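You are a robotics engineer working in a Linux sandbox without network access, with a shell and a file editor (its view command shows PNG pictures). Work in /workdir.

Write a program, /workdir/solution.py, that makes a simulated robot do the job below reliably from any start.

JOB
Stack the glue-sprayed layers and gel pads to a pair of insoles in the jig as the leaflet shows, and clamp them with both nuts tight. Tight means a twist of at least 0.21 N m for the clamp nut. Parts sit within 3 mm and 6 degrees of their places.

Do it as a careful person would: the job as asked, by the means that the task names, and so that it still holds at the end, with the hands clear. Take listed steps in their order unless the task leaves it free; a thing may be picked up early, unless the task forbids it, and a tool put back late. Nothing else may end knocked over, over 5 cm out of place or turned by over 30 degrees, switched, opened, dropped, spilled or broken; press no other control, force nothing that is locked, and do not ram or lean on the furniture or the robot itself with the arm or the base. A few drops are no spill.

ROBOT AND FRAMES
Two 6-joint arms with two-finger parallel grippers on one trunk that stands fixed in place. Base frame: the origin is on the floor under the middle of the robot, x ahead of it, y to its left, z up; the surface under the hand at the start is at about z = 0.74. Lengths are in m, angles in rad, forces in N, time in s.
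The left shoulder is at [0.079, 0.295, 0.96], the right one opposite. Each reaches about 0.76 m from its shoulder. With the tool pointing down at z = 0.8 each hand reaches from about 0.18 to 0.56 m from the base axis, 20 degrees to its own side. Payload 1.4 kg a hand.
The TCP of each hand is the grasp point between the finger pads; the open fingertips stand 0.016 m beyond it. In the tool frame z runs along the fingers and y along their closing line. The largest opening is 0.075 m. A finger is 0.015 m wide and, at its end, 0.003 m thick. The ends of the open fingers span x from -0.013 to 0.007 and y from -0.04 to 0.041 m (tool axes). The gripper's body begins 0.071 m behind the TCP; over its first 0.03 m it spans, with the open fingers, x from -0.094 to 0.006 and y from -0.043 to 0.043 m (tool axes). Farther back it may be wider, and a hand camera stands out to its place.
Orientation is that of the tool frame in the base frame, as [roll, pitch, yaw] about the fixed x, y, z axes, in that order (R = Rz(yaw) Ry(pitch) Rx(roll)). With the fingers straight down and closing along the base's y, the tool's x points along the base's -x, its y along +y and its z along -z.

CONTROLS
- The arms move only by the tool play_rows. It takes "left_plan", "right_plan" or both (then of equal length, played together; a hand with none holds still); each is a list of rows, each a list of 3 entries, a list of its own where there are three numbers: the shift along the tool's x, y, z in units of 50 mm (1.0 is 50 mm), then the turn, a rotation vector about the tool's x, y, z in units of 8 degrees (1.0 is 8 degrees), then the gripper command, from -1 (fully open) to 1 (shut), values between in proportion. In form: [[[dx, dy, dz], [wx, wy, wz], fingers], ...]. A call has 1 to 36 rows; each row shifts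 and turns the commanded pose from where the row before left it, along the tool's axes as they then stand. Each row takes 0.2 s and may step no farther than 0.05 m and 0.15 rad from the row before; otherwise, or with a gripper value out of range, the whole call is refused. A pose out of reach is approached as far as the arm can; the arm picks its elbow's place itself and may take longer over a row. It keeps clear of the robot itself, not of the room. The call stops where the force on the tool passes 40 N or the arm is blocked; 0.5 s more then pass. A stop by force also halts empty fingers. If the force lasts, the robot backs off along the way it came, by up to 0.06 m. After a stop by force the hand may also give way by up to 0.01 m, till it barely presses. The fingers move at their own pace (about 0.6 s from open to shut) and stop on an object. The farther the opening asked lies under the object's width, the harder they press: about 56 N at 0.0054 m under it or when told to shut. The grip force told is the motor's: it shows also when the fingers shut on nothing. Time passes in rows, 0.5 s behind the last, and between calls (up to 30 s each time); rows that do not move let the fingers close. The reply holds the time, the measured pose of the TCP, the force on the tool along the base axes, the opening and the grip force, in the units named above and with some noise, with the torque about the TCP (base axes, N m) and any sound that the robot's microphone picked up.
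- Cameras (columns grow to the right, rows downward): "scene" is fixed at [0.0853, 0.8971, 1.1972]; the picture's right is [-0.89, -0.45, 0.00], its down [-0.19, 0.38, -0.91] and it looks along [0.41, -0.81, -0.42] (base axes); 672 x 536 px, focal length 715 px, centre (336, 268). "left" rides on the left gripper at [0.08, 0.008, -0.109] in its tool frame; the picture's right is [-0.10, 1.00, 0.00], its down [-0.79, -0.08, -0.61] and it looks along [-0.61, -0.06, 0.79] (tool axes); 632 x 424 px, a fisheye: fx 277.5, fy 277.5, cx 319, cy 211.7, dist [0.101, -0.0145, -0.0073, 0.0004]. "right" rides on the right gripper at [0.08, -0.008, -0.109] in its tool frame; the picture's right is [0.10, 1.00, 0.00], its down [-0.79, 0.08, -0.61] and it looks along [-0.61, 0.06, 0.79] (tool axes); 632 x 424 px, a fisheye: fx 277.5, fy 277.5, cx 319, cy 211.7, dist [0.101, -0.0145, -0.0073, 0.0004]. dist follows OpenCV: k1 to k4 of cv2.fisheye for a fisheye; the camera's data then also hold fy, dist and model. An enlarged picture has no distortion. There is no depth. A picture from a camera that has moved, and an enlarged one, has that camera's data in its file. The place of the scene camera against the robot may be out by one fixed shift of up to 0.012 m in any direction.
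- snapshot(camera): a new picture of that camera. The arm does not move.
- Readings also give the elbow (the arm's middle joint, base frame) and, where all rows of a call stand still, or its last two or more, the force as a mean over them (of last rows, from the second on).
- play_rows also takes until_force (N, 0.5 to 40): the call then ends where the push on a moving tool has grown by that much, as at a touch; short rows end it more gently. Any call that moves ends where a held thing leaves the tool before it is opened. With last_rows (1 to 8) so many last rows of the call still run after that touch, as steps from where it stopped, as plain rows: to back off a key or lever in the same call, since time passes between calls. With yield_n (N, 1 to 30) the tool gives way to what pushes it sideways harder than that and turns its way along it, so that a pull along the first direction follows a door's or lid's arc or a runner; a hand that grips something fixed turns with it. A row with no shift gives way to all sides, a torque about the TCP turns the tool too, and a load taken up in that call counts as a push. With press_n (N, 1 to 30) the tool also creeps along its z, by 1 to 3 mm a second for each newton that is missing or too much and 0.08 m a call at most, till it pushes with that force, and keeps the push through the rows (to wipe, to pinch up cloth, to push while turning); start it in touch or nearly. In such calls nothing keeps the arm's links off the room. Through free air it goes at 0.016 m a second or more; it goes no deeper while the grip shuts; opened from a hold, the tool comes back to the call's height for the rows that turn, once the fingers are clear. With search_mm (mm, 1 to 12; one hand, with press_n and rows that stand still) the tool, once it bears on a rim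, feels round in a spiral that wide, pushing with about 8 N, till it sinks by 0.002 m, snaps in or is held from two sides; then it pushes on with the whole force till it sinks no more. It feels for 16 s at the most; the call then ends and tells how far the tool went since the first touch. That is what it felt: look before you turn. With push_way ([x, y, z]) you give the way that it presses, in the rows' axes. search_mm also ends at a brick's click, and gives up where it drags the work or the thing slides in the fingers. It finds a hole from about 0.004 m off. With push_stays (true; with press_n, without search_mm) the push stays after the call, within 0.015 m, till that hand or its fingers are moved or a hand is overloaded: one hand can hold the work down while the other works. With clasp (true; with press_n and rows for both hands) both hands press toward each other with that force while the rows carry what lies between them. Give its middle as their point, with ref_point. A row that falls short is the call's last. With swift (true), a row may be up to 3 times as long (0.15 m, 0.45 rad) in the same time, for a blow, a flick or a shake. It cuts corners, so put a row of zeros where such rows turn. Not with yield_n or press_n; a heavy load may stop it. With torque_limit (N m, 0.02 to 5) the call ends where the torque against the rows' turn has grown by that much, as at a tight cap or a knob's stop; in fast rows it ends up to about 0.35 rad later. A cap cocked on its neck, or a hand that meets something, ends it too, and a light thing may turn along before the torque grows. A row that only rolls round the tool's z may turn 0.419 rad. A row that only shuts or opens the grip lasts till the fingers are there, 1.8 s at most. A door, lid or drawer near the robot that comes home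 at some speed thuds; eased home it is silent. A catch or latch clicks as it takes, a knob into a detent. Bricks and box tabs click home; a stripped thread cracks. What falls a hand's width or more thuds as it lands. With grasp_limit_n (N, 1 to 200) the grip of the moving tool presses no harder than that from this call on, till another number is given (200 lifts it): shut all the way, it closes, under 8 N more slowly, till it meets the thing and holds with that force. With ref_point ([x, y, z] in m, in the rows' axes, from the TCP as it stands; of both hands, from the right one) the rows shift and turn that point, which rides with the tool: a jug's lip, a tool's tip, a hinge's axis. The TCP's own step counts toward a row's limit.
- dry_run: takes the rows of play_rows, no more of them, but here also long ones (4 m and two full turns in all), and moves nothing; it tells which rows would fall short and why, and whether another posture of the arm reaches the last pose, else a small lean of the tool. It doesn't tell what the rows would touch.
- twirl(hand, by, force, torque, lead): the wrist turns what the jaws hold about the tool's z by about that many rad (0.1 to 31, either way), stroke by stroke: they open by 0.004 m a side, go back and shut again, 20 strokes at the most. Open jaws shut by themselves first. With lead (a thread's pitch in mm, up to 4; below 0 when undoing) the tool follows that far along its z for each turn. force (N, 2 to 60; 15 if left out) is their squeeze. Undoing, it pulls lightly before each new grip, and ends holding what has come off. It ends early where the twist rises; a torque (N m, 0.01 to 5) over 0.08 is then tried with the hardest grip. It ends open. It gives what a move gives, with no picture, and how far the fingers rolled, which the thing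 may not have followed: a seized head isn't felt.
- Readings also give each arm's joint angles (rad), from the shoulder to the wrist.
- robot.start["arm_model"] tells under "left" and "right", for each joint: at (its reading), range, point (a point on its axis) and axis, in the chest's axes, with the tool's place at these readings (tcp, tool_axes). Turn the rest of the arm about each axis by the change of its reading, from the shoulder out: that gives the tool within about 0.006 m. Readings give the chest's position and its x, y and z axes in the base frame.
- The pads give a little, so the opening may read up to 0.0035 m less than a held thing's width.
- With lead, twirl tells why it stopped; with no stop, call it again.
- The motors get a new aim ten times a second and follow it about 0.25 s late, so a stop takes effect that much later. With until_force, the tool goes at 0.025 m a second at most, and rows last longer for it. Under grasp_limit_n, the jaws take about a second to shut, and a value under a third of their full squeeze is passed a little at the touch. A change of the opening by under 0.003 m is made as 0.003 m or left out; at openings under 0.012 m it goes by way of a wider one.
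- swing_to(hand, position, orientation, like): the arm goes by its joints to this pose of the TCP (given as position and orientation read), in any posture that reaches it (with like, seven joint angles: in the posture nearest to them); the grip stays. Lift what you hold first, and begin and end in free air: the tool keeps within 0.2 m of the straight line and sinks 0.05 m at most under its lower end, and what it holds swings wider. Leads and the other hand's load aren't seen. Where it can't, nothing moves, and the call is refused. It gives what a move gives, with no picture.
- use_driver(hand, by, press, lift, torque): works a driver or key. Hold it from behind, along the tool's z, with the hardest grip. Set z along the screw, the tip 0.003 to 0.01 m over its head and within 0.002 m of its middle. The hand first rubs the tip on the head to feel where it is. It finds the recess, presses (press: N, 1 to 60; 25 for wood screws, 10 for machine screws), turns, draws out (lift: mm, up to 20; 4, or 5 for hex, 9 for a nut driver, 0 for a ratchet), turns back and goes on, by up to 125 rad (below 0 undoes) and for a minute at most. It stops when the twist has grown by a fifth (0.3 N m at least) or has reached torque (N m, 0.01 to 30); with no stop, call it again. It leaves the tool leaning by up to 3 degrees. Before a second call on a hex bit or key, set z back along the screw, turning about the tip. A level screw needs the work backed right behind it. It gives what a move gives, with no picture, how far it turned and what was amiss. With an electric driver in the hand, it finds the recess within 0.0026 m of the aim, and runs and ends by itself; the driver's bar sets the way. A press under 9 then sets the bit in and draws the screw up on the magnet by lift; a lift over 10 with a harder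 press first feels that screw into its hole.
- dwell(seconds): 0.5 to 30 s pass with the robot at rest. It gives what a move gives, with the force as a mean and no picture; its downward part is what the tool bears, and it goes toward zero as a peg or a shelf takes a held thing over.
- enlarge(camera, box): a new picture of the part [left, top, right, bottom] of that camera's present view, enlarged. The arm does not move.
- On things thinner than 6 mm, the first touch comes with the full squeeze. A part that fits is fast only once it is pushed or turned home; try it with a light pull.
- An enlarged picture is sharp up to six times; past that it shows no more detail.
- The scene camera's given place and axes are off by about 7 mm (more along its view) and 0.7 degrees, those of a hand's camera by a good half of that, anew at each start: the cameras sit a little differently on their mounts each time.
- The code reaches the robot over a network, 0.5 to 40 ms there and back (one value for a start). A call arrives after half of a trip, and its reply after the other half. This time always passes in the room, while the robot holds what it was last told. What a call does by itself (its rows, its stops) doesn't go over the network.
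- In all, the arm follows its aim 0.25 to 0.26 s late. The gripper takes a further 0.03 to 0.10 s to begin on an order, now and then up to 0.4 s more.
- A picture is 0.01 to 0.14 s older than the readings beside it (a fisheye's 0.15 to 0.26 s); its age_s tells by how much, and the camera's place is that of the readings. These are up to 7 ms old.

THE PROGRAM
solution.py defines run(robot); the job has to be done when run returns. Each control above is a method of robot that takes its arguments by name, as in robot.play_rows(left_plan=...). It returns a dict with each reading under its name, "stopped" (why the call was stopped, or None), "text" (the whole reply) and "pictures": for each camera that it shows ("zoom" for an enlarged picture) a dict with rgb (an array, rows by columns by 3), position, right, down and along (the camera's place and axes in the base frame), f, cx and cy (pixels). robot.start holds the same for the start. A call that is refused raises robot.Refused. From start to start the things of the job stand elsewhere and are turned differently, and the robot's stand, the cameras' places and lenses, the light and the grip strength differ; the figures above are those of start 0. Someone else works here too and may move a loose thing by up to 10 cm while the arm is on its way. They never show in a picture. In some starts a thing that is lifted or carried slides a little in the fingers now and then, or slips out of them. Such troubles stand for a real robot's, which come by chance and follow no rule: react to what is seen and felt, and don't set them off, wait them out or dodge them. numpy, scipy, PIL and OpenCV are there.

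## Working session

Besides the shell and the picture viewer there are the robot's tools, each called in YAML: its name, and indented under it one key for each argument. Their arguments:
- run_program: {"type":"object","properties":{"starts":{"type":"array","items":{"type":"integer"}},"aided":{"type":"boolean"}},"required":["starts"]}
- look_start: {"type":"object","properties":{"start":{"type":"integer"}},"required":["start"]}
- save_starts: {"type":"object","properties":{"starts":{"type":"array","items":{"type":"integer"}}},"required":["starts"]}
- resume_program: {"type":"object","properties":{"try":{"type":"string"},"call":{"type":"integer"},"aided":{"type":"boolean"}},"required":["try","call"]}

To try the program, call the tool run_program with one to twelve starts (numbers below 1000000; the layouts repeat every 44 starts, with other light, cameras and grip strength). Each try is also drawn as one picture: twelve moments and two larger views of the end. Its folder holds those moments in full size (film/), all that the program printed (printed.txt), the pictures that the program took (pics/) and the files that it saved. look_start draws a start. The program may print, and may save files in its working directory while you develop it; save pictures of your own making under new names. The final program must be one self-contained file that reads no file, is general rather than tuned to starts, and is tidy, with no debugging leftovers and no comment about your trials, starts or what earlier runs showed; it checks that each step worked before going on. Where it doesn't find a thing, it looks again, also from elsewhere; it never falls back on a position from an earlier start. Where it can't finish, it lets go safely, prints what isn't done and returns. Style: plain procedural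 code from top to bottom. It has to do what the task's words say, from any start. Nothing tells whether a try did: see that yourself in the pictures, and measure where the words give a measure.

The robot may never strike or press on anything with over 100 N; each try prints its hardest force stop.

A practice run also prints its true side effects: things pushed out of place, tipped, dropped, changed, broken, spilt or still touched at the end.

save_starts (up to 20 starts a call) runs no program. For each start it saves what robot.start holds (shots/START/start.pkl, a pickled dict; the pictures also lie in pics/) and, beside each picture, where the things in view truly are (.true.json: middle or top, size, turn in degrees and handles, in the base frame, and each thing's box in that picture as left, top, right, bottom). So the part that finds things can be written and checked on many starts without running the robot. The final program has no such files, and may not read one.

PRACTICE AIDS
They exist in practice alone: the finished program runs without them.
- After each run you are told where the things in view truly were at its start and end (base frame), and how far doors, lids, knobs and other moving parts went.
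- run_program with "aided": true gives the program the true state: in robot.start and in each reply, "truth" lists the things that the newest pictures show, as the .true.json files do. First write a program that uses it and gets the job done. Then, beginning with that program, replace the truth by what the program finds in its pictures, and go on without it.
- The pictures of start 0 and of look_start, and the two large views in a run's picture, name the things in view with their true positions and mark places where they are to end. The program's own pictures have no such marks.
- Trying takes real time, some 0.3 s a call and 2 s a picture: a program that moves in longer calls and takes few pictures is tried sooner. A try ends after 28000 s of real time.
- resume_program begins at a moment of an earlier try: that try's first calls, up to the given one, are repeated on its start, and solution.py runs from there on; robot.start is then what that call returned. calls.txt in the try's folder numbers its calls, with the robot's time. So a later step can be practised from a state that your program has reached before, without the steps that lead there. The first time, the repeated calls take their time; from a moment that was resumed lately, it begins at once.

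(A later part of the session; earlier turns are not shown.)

View /workdir/pics/a.png

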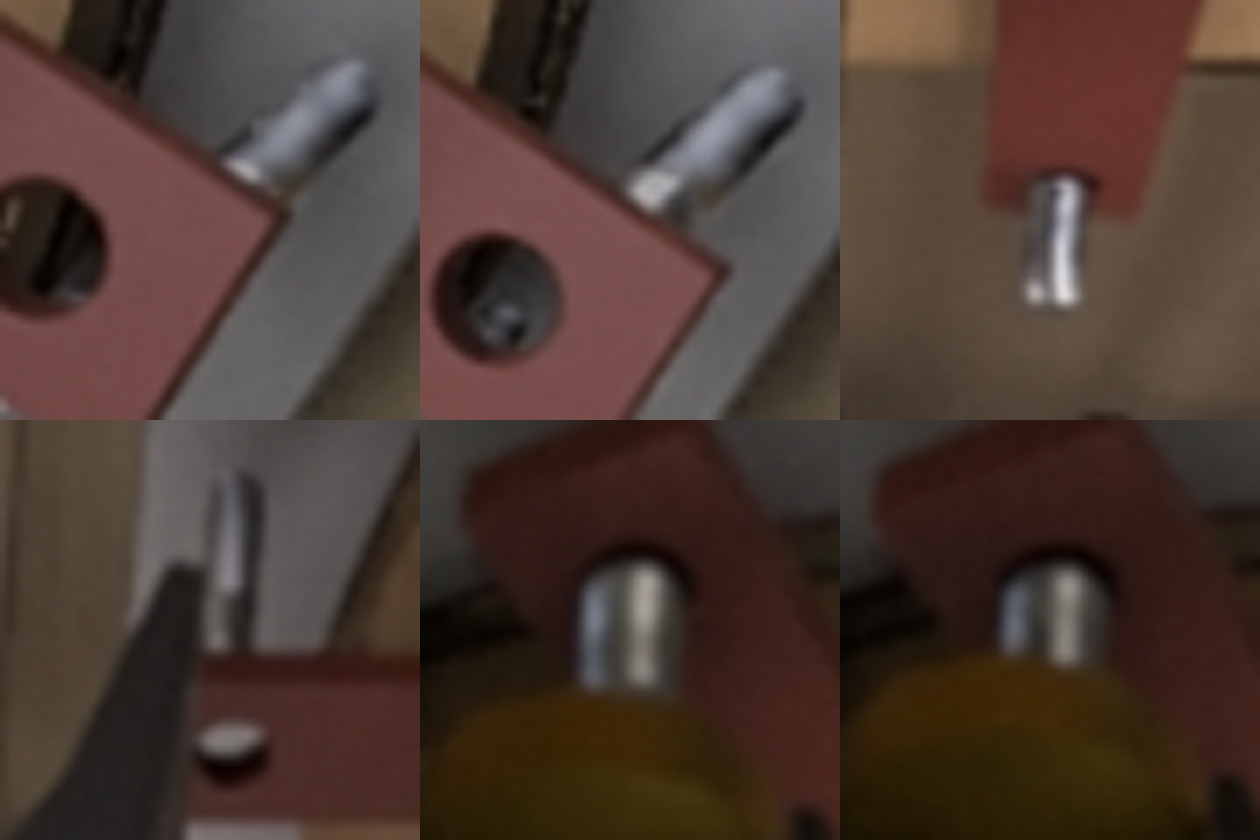

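```bash
cd /workdir; ls; wc -l src/*; cat src/steps.py
```

```text
ba.py
build.py
dev.py
devlog.py
ed.py
exp
k0.py
lg.sh
mock.py
mont.py
pics
py.sh
rng.sh
runs
shots
solution.py
src
start0
sv.py
   263 src/arm.py
    42 src/cam.py
   207 src/edges.py
   204 src/find.py
   141 src/handle.py
   139 src/kin.py
   109 src/look.py
    56 src/move.py
     1 src/order.txt
   134 src/shapes.py
   751 src/steps.py
   190 src/survey.py
  2237 total


# ---------------------------------------------------------------- the lay-up

LEVEL = {"board": 14, "foam": 17, "cover": 22, "block": 25, "bar": 39, "nut": 47}


def seat(name):
    """Where a layer, block or pad belongs."""
    side, kind = name.split()
    if kind in CUT_OUTS:
        x, y = CUT_OUTS[kind]
        return THINGS[side + " foam"]["pose"] @ flat(x * MM, y * SIDE[side] * MM, 0)
    return THINGS["jig"]["pose"] @ flat(NEST[0] * MM, NEST[1] * SIDE[side] * MM, LEVEL[kind] * MM)


def over_nest(name, ahead, height, pitch):
    """A layer's pose with its heel that far ahead of its seat and that high over the table (mm), toe raised."""
    return pitched(seat(name) @ frame((ahead * MM, 0, (height - LEVEL[kind_of(name)]) * MM)), -0.09, pitch * DEG)


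def waist_grasp(hand, name, goal):
    """A grasp across the waist of a layer or block, from heel or toe, that can bring it to the goal."""
    side, kind = name.split()
    x, y, yaw = np.multiply(WAIST, (MM, SIDE[side] * MM, SIDE[side] * DEG))
    height = 4 if kind == "block" else THICK[kind] - 6.5 if THINGS[name]["on"] == side + " tray" else -1.5
    places = [flat(x, y, height * MM, yaw + back) for back in (0, np.pi)]
    return choose_grasp(hand, name, places, [frame((0.008, 0, 0)) @ pitched(goal, x, tip * DEG) for tip in (-4, 4)])


def turn_across(robot, hand, name):
    """Lays a sole across the arm's line, from where the wrist can turn it either way; a layer rests on the block."""
    side, kind = name.split()
    block = side + " block"
    if kind == "block":
        rest = THINGS[side + " tray"]["pose"] @ tray_place(kind, SIDE[side])
    else:
        locate(robot, hand, block)
        travel(robot, hand, in_reach(hand, tool_at(middle_of(block) + [0, 0, 0.1])))
        confirm(robot, hand, block)
        rest = THINGS[block]["pose"] @ flat(0, 0, THICK["block"] * MM, np.pi)
    waist = rest @ frame((WAIST[0] * MM, 0, 0))
    angle = wrap(2 * (radial(hand, waist[:3, 3]) - yaw_of(rest) - WAIST[2] * SIDE[side] * DEG) + np.pi) / 2
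    goal = waist @ flat(0, 0, 0, np.clip(angle, -0.35, 0.35)) @ frame((-WAIST[0] * MM, -WAIST[1] * SIDE[side] * MM, 0))
    pick(robot, hand, name, *waist_grasp(hand, name, goal))
    put_down(robot, hand, goal)


def lower_sole(robot, hand, name, height):
    """Lowers the held sole between the pins, heel first, and rocks it where it catches on one."""
    low = over_nest(name, -2, height, 0)
    heel, tool = low @ frame((-0.09, 0, 0)), holding_at(hand, low)
    move(robot, hand, (holding_at(hand, over_nest(name, 3, 30.5, 4)), SLOW),
         (holding_at(hand, over_nest(name, -3, 30.5, 4)), SLOW / 2), (tool, SLOW / 2))
    for size in (0, 1, 1.7):
        if size:
            bear(robot, hand, [(heel @ flat(0, 0, 0, share * 1.2 * DEG) @ inverse(heel) @ tool, 0.4 * share * low[:3, 1])
                               for share in size * np.sin(np.arange(1, 13) * np.pi / 6)])
        check_load(robot, hand)
        ends = apply(THINGS[name]["pose"], [(0.09, 0, 0), (-0.09, 0, 0)])[:, 2] - TABLE
        LOG('DOWN', name, offset(name, seat(name)), ends * 1000)
        if ends.max() < (PIN_TOP - 3) * MM:
            return
    raise Mishap(f"the {name} has caught on a pin")


def lay_sole(robot, hand, name):
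    """Lays a layer or a press block in the middle of its nest."""
    if not ARMS[hand]["holds"]:
        locate(robot, hand, name)
        try:
            grasp = waist_grasp(hand, name, seat(name))
        except Mishap:
            turn_across(robot, hand, name)
            grasp = waist_grasp(hand, name, seat(name))
        pick(robot, hand, name, *grasp)
    travel(robot, hand, holding_at(hand, over_nest(name, 3, 44, 4)))
    check_load(robot, hand)
    for k in range(5):
        off = offset(name, over_nest(name, 3, 39, 4))
        heel, ball = off[1] + off[5] * DEG * np.array([-90, 40])
        LOG('hover', k, off, heel, ball)
        if abs(heel) < 1.5 and abs(ball) < 0.8 and abs(off[0]) < 3:
            break
        nudge(robot, hand, holding_at(hand, over_nest(name, 3, 39, 4)))
    tips = apply(inverse(ARMS[hand]["grip"]), TIP + [(TIP_HALF, 0, 0), (-TIP_HALF, 0, 0)])
    lower_sole(robot, hand, name, LEVEL[kind_of(name)] + np.clip(0.7 - tips[:, 2].min() / MM, 1.5, 5))
    for _ in range(3):
        off = offset(name, seat(name))[:2]
        LOG('centre', off)
        if np.hypot(*off) < 1.1:
            break
        nudge(robot, hand, frame(-seat(name)[:3, :2] @ off * 0.8 * MM) @ tool_pose(hand))
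    let_go(robot, hand, "jig")
    THINGS[name]["pose"] = seat(name)
    rise(robot, hand)
    view = look(robot, hand, {name: lying(2 * MM, 0.02)})
    off = offset(name, seat(name))
    LOG('PLACED', name, off, view["seen"][name])
    if not shows(view, name, 0.6) or np.hypot(*off[:2]) > 3 or abs(off[5]) > 4:
        lose(name)
        raise Mishap(f"the {name} doesn't lie flat in its nest")


def facing(hand, pose, symmetry):
    """The pose of a thing that looks the same that many times round, turned to point away from the arm."""
    return pose @ flat(0, 0, 0, 2 * np.pi / symmetry * np.round(
        (radial(hand, pose[:3, 3]) / 2 - yaw_of(pose)) * symmetry / (2 * np.pi)))


def over_cut_out(hand, name, ahead, height, pitch):
    """A pad's pose with its near edge that far ahead of its place and above it (mm), far edge raised."""
    place = facing(hand, seat(name), 2) @ flat(0, 0, 0, THINGS[name]["turn"]) @ frame((ahead * MM, 0, height * MM))
    return pitched(place, -PAD_SIZE[kind_of(name)][0] / 2 * MM, pitch * DEG)


def touching(hand, point):
    """The least tilted tool pose with the fingertips on the point."""
    for tilt in np.arange(0, 48, 2) * DEG:
        pose = tips_at(flat(*point, radial(hand, point) / 2), tilt)
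        if reaches(hand, [frame((0.012, 0, 0)) @ pose]):
            return pose
    raise Mishap(f"the {hand} hand doesn't reach {np.round(point, 3)}")


def is_empty(view, name):
    """Whether the view shows the foot of the wall in a pad's cut-out."""
    foam = THINGS[name]["on"]
    rows = visible_edges(view, {foam: THINGS[foam]}, [foam])[foam]
    within = apply(inverse(seat(name)) @ THINGS[foam]["pose"], rows[:, :3])
    rows = rows[(rows[:, 2] == 0) & (depth_inside(THINGS[name]["shape"]["slabs"][0], 0.85 * within[:, :2]) > 0)]
    LOG('empty', len(rows), len(rows) and np.mean(np.abs(measure(view, THINGS[foam]["pose"], rows, 5)[2]) < 1.5))
    return len(rows) > 5 and np.mean(np.abs(measure(view, THINGS[foam]["pose"], rows, 5)[2]) < 1.5) > 0.8


def is_flush(robot, hand, name):
    """Whether a pad lies flush in its cut-out; if not, finds how it leans on the rim or lies on the foam, or loses it."""
    pad, (length, width) = THINGS[name], PAD_SIZE[kind_of(name)]
    spin = 1 if length > width else 1e-6
    pad.pop("sought at", None)
    pad.update(on=name.split()[0] + " foam", pose=seat(name))
    view = look(robot, hand, {pad["on"]: lying(1 * MM, 0.01)}, zoom=middle_of(name))
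    home, pad["pose"] = seat(name), raised(seat(name), 5 * MM)
    guesses = [search([view], THINGS, [name], pad["pose"], [0.018, 0.018, 0, 0, 0, 0.4 * spin])[0] @ pad["pose"]]
    for angle in np.arange(12) * np.pi / 6:
        way = np.array([np.cos(angle), np.sin(angle), 0])
        span = width + (length - width) * abs(way[0])
        for out, lean in [(0.5, 0)] + [(out, 5 / (span - out)) for out in (1, 3, 6)]:
            guesses.append(home @ frame((out * way + [0, 0, lean * span / 2]) * MM, turn(np.cross(way, (0, 0, lean)))))
    share = best_fit(view, name, guesses, np.array([1.5 * MM, 1.5 * MM, 0.5 * MM, 0.05, 0.05, 0.04 * spin]), (10, 6, 4, 3))
    rim = inverse(raised(home, 5 * MM))
    outline, eye = apply(rim @ pad["pose"], visible_edges(view, THINGS, [name])[name][:, :3]), apply(rim, view["pose"][:3, 3])
    x, y, _ = (outline + (eye - outline) * outline[:, 2:] / (outline[:, 2:] - eye[2])).T / MM
    astray = np.abs(np.hypot(np.maximum(np.abs(x) - (length - width) / 2, 0), y) - width / 2) > 2
    LOG('PAD', name, share, astray.mean(), offset(name, home))
    if share < 0.68 or (astray.mean() < 0.05 and is_empty(view, name)):
        lose(name)
    elif astray.mean() < 0.05:
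        pad["pose"] = home
        return True
    return False


def push_in(robot, hand, name):
    """Pushes the raised edge of a leaning pad off the rim of its cut-out, and presses the pad home."""
    goal, (length, width) = apply(seat(name), (0, 0, 5 * MM)), PAD_SIZE[kind_of(name)]
    way = unit((goal - middle_of(name) + 0.02 * THINGS[name]["pose"][:3, 2]) * [1, 1, 0])
    end = goal - seat(name)[:3, 0] * (way @ seat(name)[:3, 0]) ** 3 * (length - width) / 2 * MM
    rim = touching(hand, end - way * width / 2 * MM)

    def tips(inward, height):
        return frame((inward * way + [0, 0, height]) * MM) @ rim

    ARMS[hand]["opening"] = 0
    move(robot, hand, (tips(-14, 14), EASY), (tips(-14, 2.5), SLOW))
    settle(robot, hand, tips(-14, 1.5), (2, 2, 1.2))
    bear(robot, hand, [(tips(inward, 1.2), 0.2 * way) for inward in (-11, -8, -5, -2)])
    LOG('pushed', miss(hand, tips(0, 0)), way)
    move(robot, hand, (tips(-9, 3), SLOW), (tips(-4, 12), SLOW), (tips(5, 10), SLOW))
    bear(robot, hand, [(tips(5, height), [0, 0, -force]) for height, force in ((6, 0), (3, 0), (0, 1), (0, 2.5), (0, 2.5))])
    LOG('pressed', miss(hand, tips(5, 0)))
    move(robot, hand, (tips(5, 25), EASY))
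    set_fingers(robot, hand, 0.04)


def dip_pad(robot, hand, name):
    """Dips the held pad's near edge into its cut-out and draws it against the wall; returns whether it has caught."""
    pitch = 20
    place = over_cut_out(hand, name, 0, 0, 0)

    def go(steps):
        bear(robot, hand, [(holding_at(hand, over_cut_out(hand, name, ahead, height, pitch)), place[:3, :3] @ [-back, 0, -down])
                           for ahead, height, back, down in steps])
        edge = [-PAD_SIZE[kind_of(name)][0] / 2 * MM, 0, 0]
        LOG('pad', (apply(inverse(place) @ THINGS[name]["pose"], edge) - edge) / MM)
        return (apply(inverse(place) @ THINGS[name]["pose"], edge) - edge) / MM

    move(robot, hand, (holding_at(hand, over_cut_out(hand, name, 4.5, 11, pitch)), EASY))
    check_load(robot, hand, {name.split()[0] + " foam": lying(1 * MM, 0.01)})
    settle(robot, hand, holding_at(hand, over_cut_out(hand, name, 4.5, 8, pitch)), (1.5, 1.2, 4))
    ahead, aside, height = go([(4.5, 5, 0, 0), (4.5, 3, 0, 0), (4.5, 1.5, 0, 0.2)])
    if height > 3:
        ahead, aside, height = go([(4.5, 1, 0, 0.6)] * 2)
    if ahead < 1.5 or abs(aside) > 2.5:
        return False
    for pull in (0.5, 0.9):
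        ahead, aside, height = go([(2, min(height, 1.5) - 0.3, pull / 2, 0.2), (0, min(height, 1.5) - 0.5, pull, 0.2)])
        if ahead < 2.2:
            break
    return ahead > -1.5


def seat_pad(robot, hand, name):
    """Pushes a pad that leans in its cut-out home; returns whether it lies flush."""
    for pushes in range(4):
        if is_flush(robot, hand, name):
            return True
        if pushes == 3 or lean_of(name) < 4 * DEG:
            return False
        push_in(robot, hand, name)


def pad_grasp(hand, name, angle):
    """A grasp that can bring the pad into its cut-out, coming at that angle to the sole's length."""
    THINGS[name]["turn"] = angle
    goals = [over_cut_out(hand, name, ahead, 0, pitch) for ahead, pitch in ((10, 14), (10, 20), (-5, 22))]
    return choose_grasp(hand, name, [flat(2.5 * MM, 0, 1.2 * MM)], goals)


def lay_pad(robot, hand, name):
    """Sets a pad into its cut-out, near edge first, and sees to it that it lies flush."""
    pad = THINGS[name]
    if not ARMS[hand]["holds"]:
        if np.linalg.norm(pad.get("sought at", middle_of(name)) - seat(name)[:3, 3]) < 0.04:
            ARMS[hand]["opening"] = 0.04
            travel(robot, hand, touching(hand, apply(seat(name), (0, 0, 0.03))))
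            if seat_pad(robot, hand, name):
                return
        locate(robot, hand, name)
        pad["pose"] = facing(hand, pad["pose"], 2)
        try:
            grasp = pad_grasp(hand, name, 0)
        except Mishap:
            grasp = pad_grasp(hand, name, 0 if kind_of(name) == "arch" else -80 * DEG * SIDE[hand])
        pick(robot, hand, name, *grasp)
    travel(robot, hand, holding_at(hand, over_cut_out(hand, name, 4.5, 25, 20)))
    for _ in range(3):
        if dip_pad(robot, hand, name):
            break
    let_go(robot, hand)
    move(robot, hand, (raised(tool_pose(hand), 0.025), EASY))
    if not seat_pad(robot, hand, name):
        raise Mishap(f"the {name} doesn't lie flush in its cut-out")


# ---------------------------------------------------------------- the clamp

# The twist (N m) at which a nut counts as tight; the wrist's friction makes up 0.1 to 0.15 of the reading.
FULL_TWIST = 0.52
NUT_ROOM = 0.054
THREAD_PITCH = 1.25


def stud_top(hand):
    """The top of the stud that the hand serves."""
    return apply(THINGS["jig"]["pose"], np.array([0, STUD_Y * SIDE[hand] * THINGS["jig"]["left stud"], STUD_TOP]) * MM)


def share_out_studs():
    """Gives each hand a stud, so that the longer of the two reaches is as short as can be."""
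    longest = {}
    for THINGS["jig"]["left stud"] in (1, -1):
        longest[THINGS["jig"]["left stud"]] = max(np.linalg.norm(stud_top(hand) - ARM_BASE[hand]) for hand in HANDS)
    THINGS["jig"]["left stud"] = min(longest, key=longest.get)


def studs_abreast():
    return abs(THINGS["jig"]["pose"][0, 0]) > 0.7


def watching(hand):
    """A tool pose from which the hand's camera sees one end of the bar, as it comes over the studs, from the side."""
    if studs_abreast():
        return tool_at(stud_top(hand) + [-0.03, 0.07 * SIDE[hand], 0.04], SIDE[hand] * 45 * DEG)
    return tool_at(THINGS["jig"]["pose"][:3, 3] + [-0.08, 0.16 * SIDE[hand], 0.1], -SIDE[hand] * 10 * DEG)


def watch_bar(robot, hand, view):
    """Measures the held bar with the other hand's camera too: its own looks along it and can't tell its ends."""
    arm, bar = ARMS[hand], THINGS["bar"]
    views = [look(robot, OTHER[hand]), view]
    shift_thing("bar", search(views[:1], THINGS, ["bar"], bar["pose"], [0.012, 0.002, 0.002, 0, 0.02, 0])[0])
    views[1]["free"][views[1]["size"][1] // 2:] = 0
    seen = fit(views, THINGS, ["bar"], {"bar": loose(2 * MM, 0.02)}, STEADY / 100)[0]
    LOG('WATCH', seen, difference(inverse(tool_pose(hand)) @ bar["pose"], arm["grip"]) / loose(MM, DEG))
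    SHOW(views[0])
    arm["grip"] = inverse(tool_pose(hand)) @ bar["pose"]
    square_up(hand)


def wiggle_down(robot, hand, goal):
    """Wiggles the held bar or nut, where it catches on a stud's top or shoulder, down to the goal."""
< truncated lines 336-468 >
...name, heading, tilt)))
        free = True
    except Mishap:
        free = False
    set_fingers(robot, hand, NUT_ROOM)
    if careful or not free:
        swing(robot, hand, at_rest(hand, link_angles(hand)))
    return free


def is_tight(robot, hand, name, heading, tilt):
    """Turns a nut on in small steps with the hardest grip; returns whether it bears the full twist."""
    grip_nut(robot, hand, name, heading, tilt, 200)
    twists = []
    for k in range(24):
        here, there = [reached_by(hand, round_nut(name, heading - 0.03 * step, tilt)) for step in (k, k + 1)]
        twist = play(robot, {hand: [ARMS[hand]["command"] + there - here] * 2})[hand + "_moment"][2]
        twists.append(twist)
        if twist > FULL_TWIST or (k > 6 and twist < 0.18):
            break
    LOG('TWISTS', twists)
    set_fingers(robot, hand, NUT_ROOM)
    return twist > FULL_TWIST


def run_down(robot, hand, name):
    """Turns a nut down its stud, stroke by stroke, to its goal (mm over the table) or until it is tight."""
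    nut, (tilt, low, high) = THINGS[name], stroke_range(hand)
    free = not nut["tight"]
    if np.linalg.norm(miss(hand, round_nut(name, high, tilt))) > 12:
        ARMS[hand]["opening"] = NUT_ROOM
        travel(robot, hand, raised(round_nut(name, (low + 2 * high) / 3, tilt), 0.02))
        nut_height(robot, hand, name)
        move(robot, hand, (round_nut(name, (low + 2 * high) / 3, tilt), SLOW))
    for _ in range(int(14 * np.pi * 2 / (high - low))):
        heading = high if free else (low + 2 * high) / 3
        circle(robot, hand, name, heading, tilt, 0.38)
        height = nut_height(robot, hand, name)
        nut["tight"] = not free and is_tight(robot, hand, name, heading, tilt)
        if nut["tight"] and height > LEVEL["nut"] + 4.5:
            raise Unfinished(f"the {name} jams on its stud")
        if nut["tight"] or height < nut["goal"]:
            return
        end = heading - 2 * np.pi * (height - nut["goal"]) / THREAD_PITCH - 0.5
        grip_nut(robot, hand, name, heading, tilt, 30)
        free = stroke(robot, hand, name, max(end, low), tilt, careful=height < LEVEL["nut"] + 2.5)
    raise Unfinished(f"the {name} doesn't come tight")


def start_nut(robot, hand, name):
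    """Sets a nut on its stud and runs it down until it is just clear of the bar."""
    nut, (tilt, low, high) = THINGS[name], stroke_range(hand)
    locate(robot, hand, name)
    off = offset(name, frame(stud_top(hand)))
    if ARMS[hand]["holds"] or np.hypot(*off[:2]) > 4 or off[2] > -4:
        handy = lean_of(name) < 7 * DEG and reaches(hand, [round_nut(name, radial(hand, middle_of(name)), tilt, 6.5)])
        if ARMS[hand]["holds"] or not handy:
            stand_nut(robot, hand, name, apply(THINGS[hand + " tray"]["pose"], (-0.19, -0.04 * SIDE[hand], TRAY_TOP * MM)))
        nut["pose"] = flat(*nut["pose"][:3, 3], radial(hand, middle_of(name)))
        pick(robot, hand, name, inverse(nut["pose"]) @ round_nut(name, yaw_of(nut["pose"]), tilt, 6.5))
        slip_on(robot, hand, flat(*stud_top(hand), 0.35 * low + 0.65 * high), np.eye(4), NUT_BORE, 16, 8)
        nut.update(on="jig", pose=flat(*nut["pose"][:3, 3]))
        ARMS[hand]["holds"] = None
        stroke(robot, hand, name, low, tilt, careful=True)
    nut.update(goal=LEVEL["nut"] + 2, tight=False)
    run_down(robot, hand, name)


def tighten_nut(robot, hand, name):
    if THINGS[name]["on"] != "jig":
        start_nut(robot, hand, name)
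    else:
        run_down(robot, hand, name)


def head_height(lean):
    """How high the middle of a nut's head is over what the nut rests on at that lean."""
    aside, up = abs(np.sin(lean)) / 2, np.cos(lean) / 2
    return max(BOSS_WIDTH * aside + (NUT_HEIGHT + BOSS_HEIGHT) * up,
               NUT_WIDTH * aside + (NUT_HEIGHT - BOSS_HEIGHT) * abs(up)) * MM


def take_nut(robot, hand, name):
    """Takes a nut however it lies, with the tool as nearly along its axis as the arm allows."""
    nut, lean = THINGS[name], lean_of(name)
    away = radial(hand, middle_of(name)) / 2 if np.sin(lean) < 0.12 else np.arctan2(*-nut["pose"][1::-1, 2])
    ways = [(abs(sign * lean - tilt), away + back, sign * lean, tilt) for sign, back in ((1, 0), (-1, np.pi))
            for tilt in np.arange(-25, 46, 5) * DEG if reaches(hand, [round_nut(name, away + back, tilt, 6.5)])]
    if not ways:
        raise Mishap(f"the {hand} hand can't reach the {name}")
    _, heading, lean, tilt = min(ways)
    depth = min(6.5, (head_height(lean) - TIP_HALF * abs(np.sin(tilt)) - MM) / np.cos(tilt) / MM)
    nut["pose"] = pitched(flat(*middle_of(name), heading), 0, lean) @ frame((0, 0, -HEAD_MIDDLE))
    LOG('nut grasp', heading / DEG, tilt / DEG, lean / DEG)
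    pick(robot, hand, name, inverse(nut["pose"]) @ round_nut(name, heading, tilt, depth))


def stand_nut(robot, hand, name, spot):
    """Sets a nut down at the spot, as nearly upright as the arm allows, and checks that it stands."""
    if ARMS[hand]["holds"] != name:
        take_nut(robot, hand, name)
    for lean in sorted(np.arange(-180, 181, 5) * DEG, key=abs):
        pose = pitched(flat(*spot + [0, 0, head_height(lean)]), 0, lean) @ frame((0, 0, -HEAD_MIDDLE))
        tool = holding_at(hand, pose)
        if -27 * DEG < np.arctan2(tool[0, 2], -tool[2, 2]) < 42 * DEG and reaches(hand, [tool]):
            break
    else:
        raise Mishap(f"the {hand} hand can't set the {name} down")
    LOG('nut lean left', lean / DEG)
    put_down(robot, hand, pose)
    THINGS[name]["pose"] = flat(*THINGS[name]["pose"][:2, 3], spot[2])
    move(robot, hand, (raised(tool_pose(hand), 0.03), EASY))
    view = look(robot, hand, {name: lying(2 * MM, 0.05)})
    LOG('STOOD', name, view["seen"][name], (THINGS[name]["pose"][:3, 3] - spot) * 1000)
    if abs(lean) > 60 * DEG or not shows(view, name, 0.6):
        lose(name)
        raise Mishap(f"the {name} doesn't stand upright")


# ---------------------------------------------------------------- bringing the jig into reach, and back

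# Hands that move the jig twist clockwise by this much (rad), so that they can't loosen the nuts.
TIGHTENING_BIAS = -0.015


def set_aside(robot, hand, name):
    """Moves the bar or a nut from the jig's way to the table beside a tray."""
    locate(robot, hand, name)
    tray = THINGS[hand + " tray"]["pose"]
    if name == "bar":
        spot = tray @ frame((-0.11, 0.26 * SIDE[hand], 0))
        if ARMS[hand]["holds"] != name:
            take_bar(robot, hand, [spot])
        put_down(robot, hand, spot)
    elif ARMS[hand]["holds"] or abs(middle_of(name)[1] - THINGS["jig"]["pose"][1, 3]) < 0.15:
        stand_nut(robot, hand, name, apply(tray, (-0.2, 0.2 * SIDE[hand], 0)))


def haul(robot, way):
    """Moves both hands, and the jig with them, along the way; each pushes as hard as it takes to keep up."""
    starts = {hand: displaced(tool_pose(hand), np.array([0, 0, 0, 0, 0, TIGHTENING_BIAS])) for hand in HANDS}
    forces = {hand: 4 * unit(way) for hand in HANDS}
    shares = np.linspace(0, 1, int(np.linalg.norm(way) / 0.003) + 2)[1:]
    try:
        for part in np.array_split(shares, len(shares) // 5 + 1) + [shares[-1:]]:
            reply = play(robot, {hand: bearing(hand, [(frame(share * way) @ starts[hand], forces[hand]) for share in part])
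                         for hand in HANDS})
            for hand in HANDS:
                short = apply(starts[hand], TIP) + part[-1] * way - apply(tool_pose(hand), TIP)
                LOG('haul', hand, short * 1000, forces[hand], np.array(reply[hand + "_force"]), reply[hand + '_moment'][2], (heading_of(tool_pose(hand)) - heading_of(starts[hand])) / DEG, ARMS[hand]['width'] * 1000)
                forces[hand] = np.clip(forces[hand] + 100 * short, [-14, -2, -2], [14, 2, 2])
    finally:
        gone = sum(apply(tool_pose(hand), TIP) - apply(starts[hand], TIP) for hand in HANDS)
        shift_thing("jig", frame(gone * [0.5, 0.5, 0]))
    play(robot, {hand: rows_between(hand, ARMS[hand]["command"], at_rest(hand, link_angles(hand))) for hand in HANDS})


def refind_jig(robot):
    """Measures where the jig has got to, and checks that this is its goal."""
    for hand in HANDS:
        rise(robot, hand)
    stand_by(robot, "right")
    travel(robot, "left", in_reach("left", tool_at(THINGS["jig"]["pose"][:3, 3] + [-0.02, 0.12, 0.14], -30 * DEG, 15 * DEG)))
    view, names = take_view(robot, "left"), carried_by("jig")
    fit([view], THINGS, [name for name in THINGS if name not in names], {}, ROUGH, (7, 4, 3))
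    for spread in ([0.03, 0.02, 0, 0, 0, 0.12], [0.005, 0.005, 0, 0, 0, 0.03]):
        shift_thing("jig", search([view], THINGS, names, THINGS["jig"]["pose"], spread)[0])
    seen = fit([view], THINGS, list(THINGS), {"jig": lying(0.005, 0.05)}, ROUGH)[0]
    LOG('JIG AT', THINGS["jig"]["pose"][:2, 3] * 1000, yaw_of(THINGS["jig"]["pose"]) / DEG, seen["jig"])
    SHOW(view)
    if matched({name: seen[name] for name in names}) < 0.5:
        raise Unfinished("the jig isn't found")
    if np.linalg.norm(THINGS["jig"]["goal"] - THINGS["jig"]["pose"][:3, 3]) > 0.025:
        raise Mishap("the jig hasn't come along")


def move_jig(robot, first, name):
    """Slides the jig to its goal with both hands, by the outermost nut, stud or pin on each side."""
    jig, rods = THINGS[name], THINGS[name]["shape"]["rods"]
    way = jig["goal"] - jig["pose"][:3, 3]
    opening, depth = (NUT_ROOM, 0.012) if THINGS["bar"]["on"] == name else (0.03, 0.014)
    for hand in (first, OTHER[first]):
        tops = apply(jig["pose"], rods[:, [0, 1, 4]])
        spot = tops[np.argmax(tops @ [-0.2, SIDE[hand], 0])] - [0, 0, depth]
        hold = inverse(jig["pose"]) @ flat(*spot, radial(hand, spot + np.maximum(way, 0)))
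        grasp = choose_grasp(hand, name, [hold], [frame(way) @ jig["pose"]])[0]
        ARMS[hand]["opening"] = opening
        travel(robot, hand, raised(jig["pose"] @ grasp, 0.025))
        look(robot, hand)
        move(robot, hand, (jig["pose"] @ grasp, SLOW))
        settle(robot, hand, jig["pose"] @ grasp, (2, 2, 2))
        set_fingers(robot, hand, 0, grasp_limit_n=35)
        LOG('GRIP rod', ARMS[hand]["width"] * 1000)
        if ARMS[hand]["width"] < 2 * MM:
            raise Mishap("the fingers missed the jig")
    haul(robot, way)
    for hand in HANDS:
        set_fingers(robot, hand, opening)
    refind_jig(robot)


def pull_needed():
    """How far the jig has to come nearer for the hands to get at their studs and nests from above."""
    waists = {hand: apply(seat(hand + " board"), (WAIST[0] * MM, 0, 0)) - [0.015, 0, 0] for hand in HANDS}
    ahead, across, _ = np.transpose([spot - ARM_BASE[hand] for hand in HANDS for spot in (stud_top(hand), waists[hand])])
    excess = np.max(ahead - np.sqrt(np.maximum(0.485 ** 2 - across ** 2, 0)))
    return min(excess, 0.13 if studs_abreast() else 0.16, THINGS["jig"]["pose"][0, 3] - 0.345)


# ---------------------------------------------------------------- the job

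def recover(robot):
    """After a mishap, finds out whether the hands still have their loads."""
    note_reply(robot.dwell(seconds=1))
    for hand, arm in ARMS.items():
        name = arm["holds"]
        if name and not feels(hand, name):
            arm["holds"] = None
            lose(name)
        if not arm["holds"] and arm["opening"] == 0:
            set_fingers(robot, hand, min(arm["width"] + 0.015, 0.075))


def do(robot, step, hand, name):
    """Does one step with one thing; after a mishap it tries again, now and then with a fresh grip."""
    for attempt in range(10):
        try:
            if attempt:
                recover(robot)
            stand_by(robot, OTHER[hand])
            if ARMS[hand]["holds"] and attempt % 3 == 0:
                put_back(robot, hand)
            step(robot, hand, name)
            CHECK(name)
            return
        except (Mishap, robot.Refused) as mishap:
            print(f"Trying again: {mishap}")
            LOG('MISHAP', mishap)
    raise Unfinished(f"the {name} isn't in place")


def make_room(robot):
    jig = THINGS["jig"]["pose"][:3, 3]
    for name, form, y in (("bar", bar_shape(), 0), ("left nut", nut_shape(), 0.17), ("right nut", nut_shape(), -0.14)):
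        THINGS[name] = {"shape": form, "pose": frame(jig + [-0.19, y, 0])}
        lose(name)
    share_out_studs()
    if pull_needed() > 0.015:
        for hand, name in (("left", "left nut"), ("right", "right nut"), ("right", "bar")):
            do(robot, set_aside, hand, name)
        THINGS["jig"]["goal"] = jig - [pull_needed(), 0, 0]
        do(robot, move_jig, "left", "jig")
        CHECK('pulled')


def lay_up(robot):
    for kind in ("board", "foam", "arch", "heel", "toe", "ball", "cover", "block"):
        for hand in HANDS:
            if THINGS[f"{hand} {kind}"]["on"] not in ("jig", hand + " foam"):
                do(robot, lay_pad if kind in PAD_SIZE else lay_sole, hand, f"{hand} {kind}")


def clamp(robot):
    """Puts on the bar and the nuts. They are tightened by turns, as a tilted bar would squeeze the layers out."""
    if THINGS["bar"]["on"] != "jig":
        do(robot, lay_bar, "right", "bar")
    nuts = {hand: THINGS[hand + " nut"] for hand in HANDS}
    for hand in HANDS:
        if nuts[hand]["on"] != "jig":
            do(robot, start_nut, hand, hand + " nut")
    found_tight = 0
    for count, hand in enumerate(HANDS * 12):
        nuts[hand]["goal"] = 0 if nuts[OTHER[hand]]["tight"] else LEVEL["nut"] + 1.2 - 0.35 * count
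        do(robot, tighten_nut, hand, hand + " nut")
        found_tight = found_tight + 1 if nuts[hand]["tight"] else 0
        if found_tight == 3:
            return
    raise Unfinished("the nuts don't come tight")


def return_jig(robot, home):
    """Slides the jig back to about where it stood, if both hands can hold its nuts at once."""
    if studs_abreast() and np.linalg.norm(home - THINGS["jig"]["pose"][:3, 3]) > 0.04:
        THINGS["jig"]["goal"] = home - [0.015, 0, 0]
        do(robot, move_jig, "left", "jig")


def withdraw(robot):
    """Puts back what a hand still holds, and takes both hands clear of the work."""
    for hand, arm in ARMS.items():
        for _ in range(2):
            try:
                recover(robot)
                if arm["holds"]:
                    put_back(robot, hand)
                rise(robot, hand)
                if hand + " tray" in THINGS:
                    stand_by(robot, hand)
                break
            except (Mishap, Unfinished, robot.Refused) as mishap:
                print(f"The {hand} hand isn't clear yet: {mishap}")


def run(robot):
    try:
        survey(robot)
        CHECK('survey')
        home = THINGS["jig"]["pose"][:3, 3]
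        make_room(robot)
        lay_up(robot)
        clamp(robot)
        print("The insoles are laid up and both nuts are tight.")
        return_jig(robot, home)
    except (Unfinished, Mishap, robot.Refused) as problem:
        print(f"Not done: {problem}")
        LOG('UNFINISHED', problem)
    withdraw(robot)
```

```bash
cd /workdir; sed -n 330,472p src/steps.py
```

```text
        if name == "bar":
            watch_bar(robot, hand, view)
    stand_by(robot, OTHER[hand])
    settle(robot, hand, pose(-3.5, 2, lean), (1.3, 1.2, 2.5))
    for steps in ([(-3.5, 0, lean, 0, 0), (-3.5, -1.5, lean, 0, 0.5), (-3.5, -1.6, lean, 0, 0.8)],
                  [(0, -1.5, lean, 1.4, 1.4)] * 2,
                  [(0, -2, pitch, 0.8, 1.4) for pitch in np.linspace(lean, 0, 7)[1:]],
                  [(0, height, 0, 0, 1) for height in np.linspace(-3, -min(depth, 14), 5)]):
        bear(robot, hand, [(pose(*stop), top[:3, :3] @ [ahead, 0, -down]) for *stop, ahead, down in steps])
        LOG('slip', offset(name, top))
    wiggle_down(robot, hand, raised(top @ turned, -depth * MM))


def take_bar(robot, hand, goals):
    """Takes the bar by its middle; returns the one of the goals (either way round) that the grasp leads to."""
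    bar = THINGS["bar"]
    locate(robot, hand, "bar")
    if bar["pose"][:3, 0] @ (bar["pose"][:3, 3] - ARM_BASE[hand]) < 0:
        bar["pose"] = bar["pose"] @ flat(0, 0, 0, np.pi)
    pick(robot, hand, "bar", *choose_grasp(hand, "bar", [flat(0, 0, 1.5 * MM)], goals))


def lay_bar(robot, hand, name):
    """Puts the bar over both studs and down on the blocks."""
    top = facing(hand, raised(THINGS["jig"]["pose"], STUD_TOP * MM), 2)
    turned = flat(0, 0, 0, np.sign(radial(hand, top[:3, 3]) - yaw_of(top)) * np.pi / 2)
    goal = raised(top @ turned, (LEVEL["bar"] - STUD_TOP) * MM)
    if ARMS[hand]["holds"] != name:
        take_bar(robot, hand, [frame((0.008, 0, 0)) @ goal])
    if np.any(np.abs(offset(name, goal)) > (6, 4, 13, 10, 8, 2)):
        travel(robot, OTHER[hand], in_reach(OTHER[hand], watching(OTHER[hand])))
        slip_on(robot, hand, top, turned, BAR_HOLE, 18, STUD_TOP - LEVEL["bar"])
    else:
        wiggle_down(robot, hand, goal)
    let_go(robot, hand, "jig")
    THINGS[name]["pose"] = raised(goal, offset(name, goal)[2] * MM)
    rise(robot, hand)
    view = look(robot, hand, {name: np.array([0.5 * MM, 0.5 * MM, 3 * MM, 0.04, 0.01, 0.01])})
    ends = (apply(THINGS[name]["pose"], [(0.09, 0, 0), (-0.09, 0, 0)])[:, 2] - goal[2, 3]) / MM
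    LOG('PLACED', name, offset(name, goal), ends, view["seen"][name])
    if not shows(view, name, 0.6):
        lose(name)
    if not shows(view, name, 0.6) or ends.mean() > 3 or ends.max() > 4.5:
        raise Mishap("the bar doesn't lie on the blocks")


def round_nut(name, heading, tilt, depth=4.5):
    """The tool pose that has a nut's head between the fingers, their tips that far (mm) past its middle."""
    return tool_at(middle_of(name), heading, tilt) @ frame((0, 0, depth * MM) - TIP)


def stroke_range(hand):
    """A tilt, and the headings between which the hand can turn a nut on its stud at that tilt."""
    top = stud_top(hand)
    ranges = []
    for tilt in np.arange(0, 46, 4) * DEG:
        ends = []
        for way in (-1, 1):
            headings = radial(hand, top) + way * np.arange(0, 100, 5) * DEG
            free = [reaches(hand, [tool_at(top + [0.004, 0, 0.003], heading, tilt)]) for heading in headings]
            ends.append(headings[max(np.argmin(free + [False]) - 1, 0)])
        if ends[1] - ends[0] > 15 * DEG:
            ranges.append((ends[1] - ends[0] - 2 * tilt, tilt, *ends))
    if not ranges:
        raise Unfinished(f"the {hand} hand can't turn a nut on its stud")
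    return max(ranges)[1:]


def circle(robot, hand, name, heading, tilt, pace, press=0, **options):
    """Takes the tool round the axis of a nut on its stud to the heading, by pace (rad) a row."""
    start = radial(hand, middle_of(name))
    start += wrap(heading_of(tool_pose(hand)) - start)
    shares = np.cumsum([0.3, 0.7] + [1] * int(max(abs(heading - start) / pace - 1, 0)) + [0.7, 0.3])
    headings = start + (heading - start) * shares / shares[-1]
    path = [link_angles(hand)] + [reached_by(hand, round_nut(name, each, tilt)) for each in headings]
    commands = lead(hand, path, [give(hand, q, [0, 0, -press]) for q in path], swift=pace > 0.14)
    return play(robot, {hand: commands}, swift=pace > 0.14, **options)


def nut_height(robot, hand, name):
    """Looks at a nut on its stud; returns its height (mm) over the table."""
    nut = THINGS[name]
    nut.update(on="jig", pose=flat(*stud_top(hand)[:2], nut["pose"][2, 3]))
    free = {name: np.array([0.15 * MM, 0.15 * MM, 2 * MM, 1e-6, 1e-6, 0.2]), "bar": loose(0.5 * MM, 0.01)}
    view = look(robot, hand, free, zoom=middle_of(name) if nut["pose"][2, 3] < TABLE + (LEVEL["nut"] + 3) * MM else None)
    refit(view, name, nut["pose"], [0.001, 0.001, 0.01, 0, 0, 0.27], free[name])
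    LOG('NUT', view["seen"][name], (nut["pose"][:3, 3] - [*stud_top(hand)[:2], TABLE]) * 1000, THINGS["jig"]["pose"][:2, 3] * 1000, yaw_of(THINGS["jig"]["pose"]) / DEG, lean_of("bar") / DEG, (THINGS["bar"]["pose"][2, 3] - TABLE) * 1000)
    if not shows(view, name, 0.5):
        lose(name)
        raise Mishap(f"the {name} isn't on its stud")
    return (nut["pose"][2, 3] - TABLE) / MM


def grip_nut(robot, hand, name, heading, tilt, squeeze):
    settle(robot, hand, round_nut(name, heading, tilt), (3, 3.5, 2.5))
    set_fingers(robot, hand, 0, grasp_limit_n=squeeze)
    if not feels(hand, name):
        raise Mishap(f"the fingers missed the {name} on its stud")


def stroke(robot, hand, name, heading, tilt, careful):
    """Turns the gripped nut on to the heading and lets go; returns whether it ran freely."""
    options = {"pace": 0.13, "torque_limit": 0.3} if careful else {"pace": 0.26}
    try:
        reply = circle(robot, hand, name, heading, tilt, press=1, **options)
        LOG('stroke', ARMS[hand]["width"] * 1000, np.array(reply[hand + "_force"]), reply[hand + "_moment"][2], miss(hand, round_nut(name, heading, tilt)))
        free = True
    except Mishap:
        free = False
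    set_fingers(robot, hand, NUT_ROOM)
    if careful or not free:
        swing(robot, hand, at_rest(hand, link_angles(hand)))
    return free


def is_tight(robot, hand, name, heading, tilt):
    """Turns a nut on in small steps with the hardest grip; returns whether it bears the full twist."""
    grip_nut(robot, hand, name, heading, tilt, 200)
    twists = []
    for k in range(24):
        here, there = [reached_by(hand, round_nut(name, heading - 0.03 * step, tilt)) for step in (k, k + 1)]
        twist = play(robot, {hand: [ARMS[hand]["command"] + there - here] * 2})[hand + "_moment"][2]
        twists.append(twist)
        if twist > FULL_TWIST or (k > 6 and twist < 0.18):
            break
    LOG('TWISTS', twists)
    set_fingers(robot, hand, NUT_ROOM)
    return twist > FULL_TWIST


def run_down(robot, hand, name):
    """Turns a nut down its stud, stroke by stroke, to its goal (mm over the table) or until it is tight."""
    nut, (tilt, low, high) = THINGS[name], stroke_range(hand)
    free = not nut["tight"]
    if np.linalg.norm(miss(hand, round_nut(name, high, tilt))) > 12:
        ARMS[hand]["opening"] = NUT_ROOM
        travel(robot, hand, raised(round_nut(name, (low + 2 * high) / 3, tilt), 0.02))
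        nut_height(robot, hand, name)
        move(robot, hand, (round_nut(name, (low + 2 * high) / 3, tilt), SLOW))
    for _ in range(int(14 * np.pi * 2 / (high - low))):
        heading = high if free else (low + 2 * high) / 3
        circle(robot, hand, name, heading, tilt, 0.38)
        height = nut_height(robot, hand, name)
```

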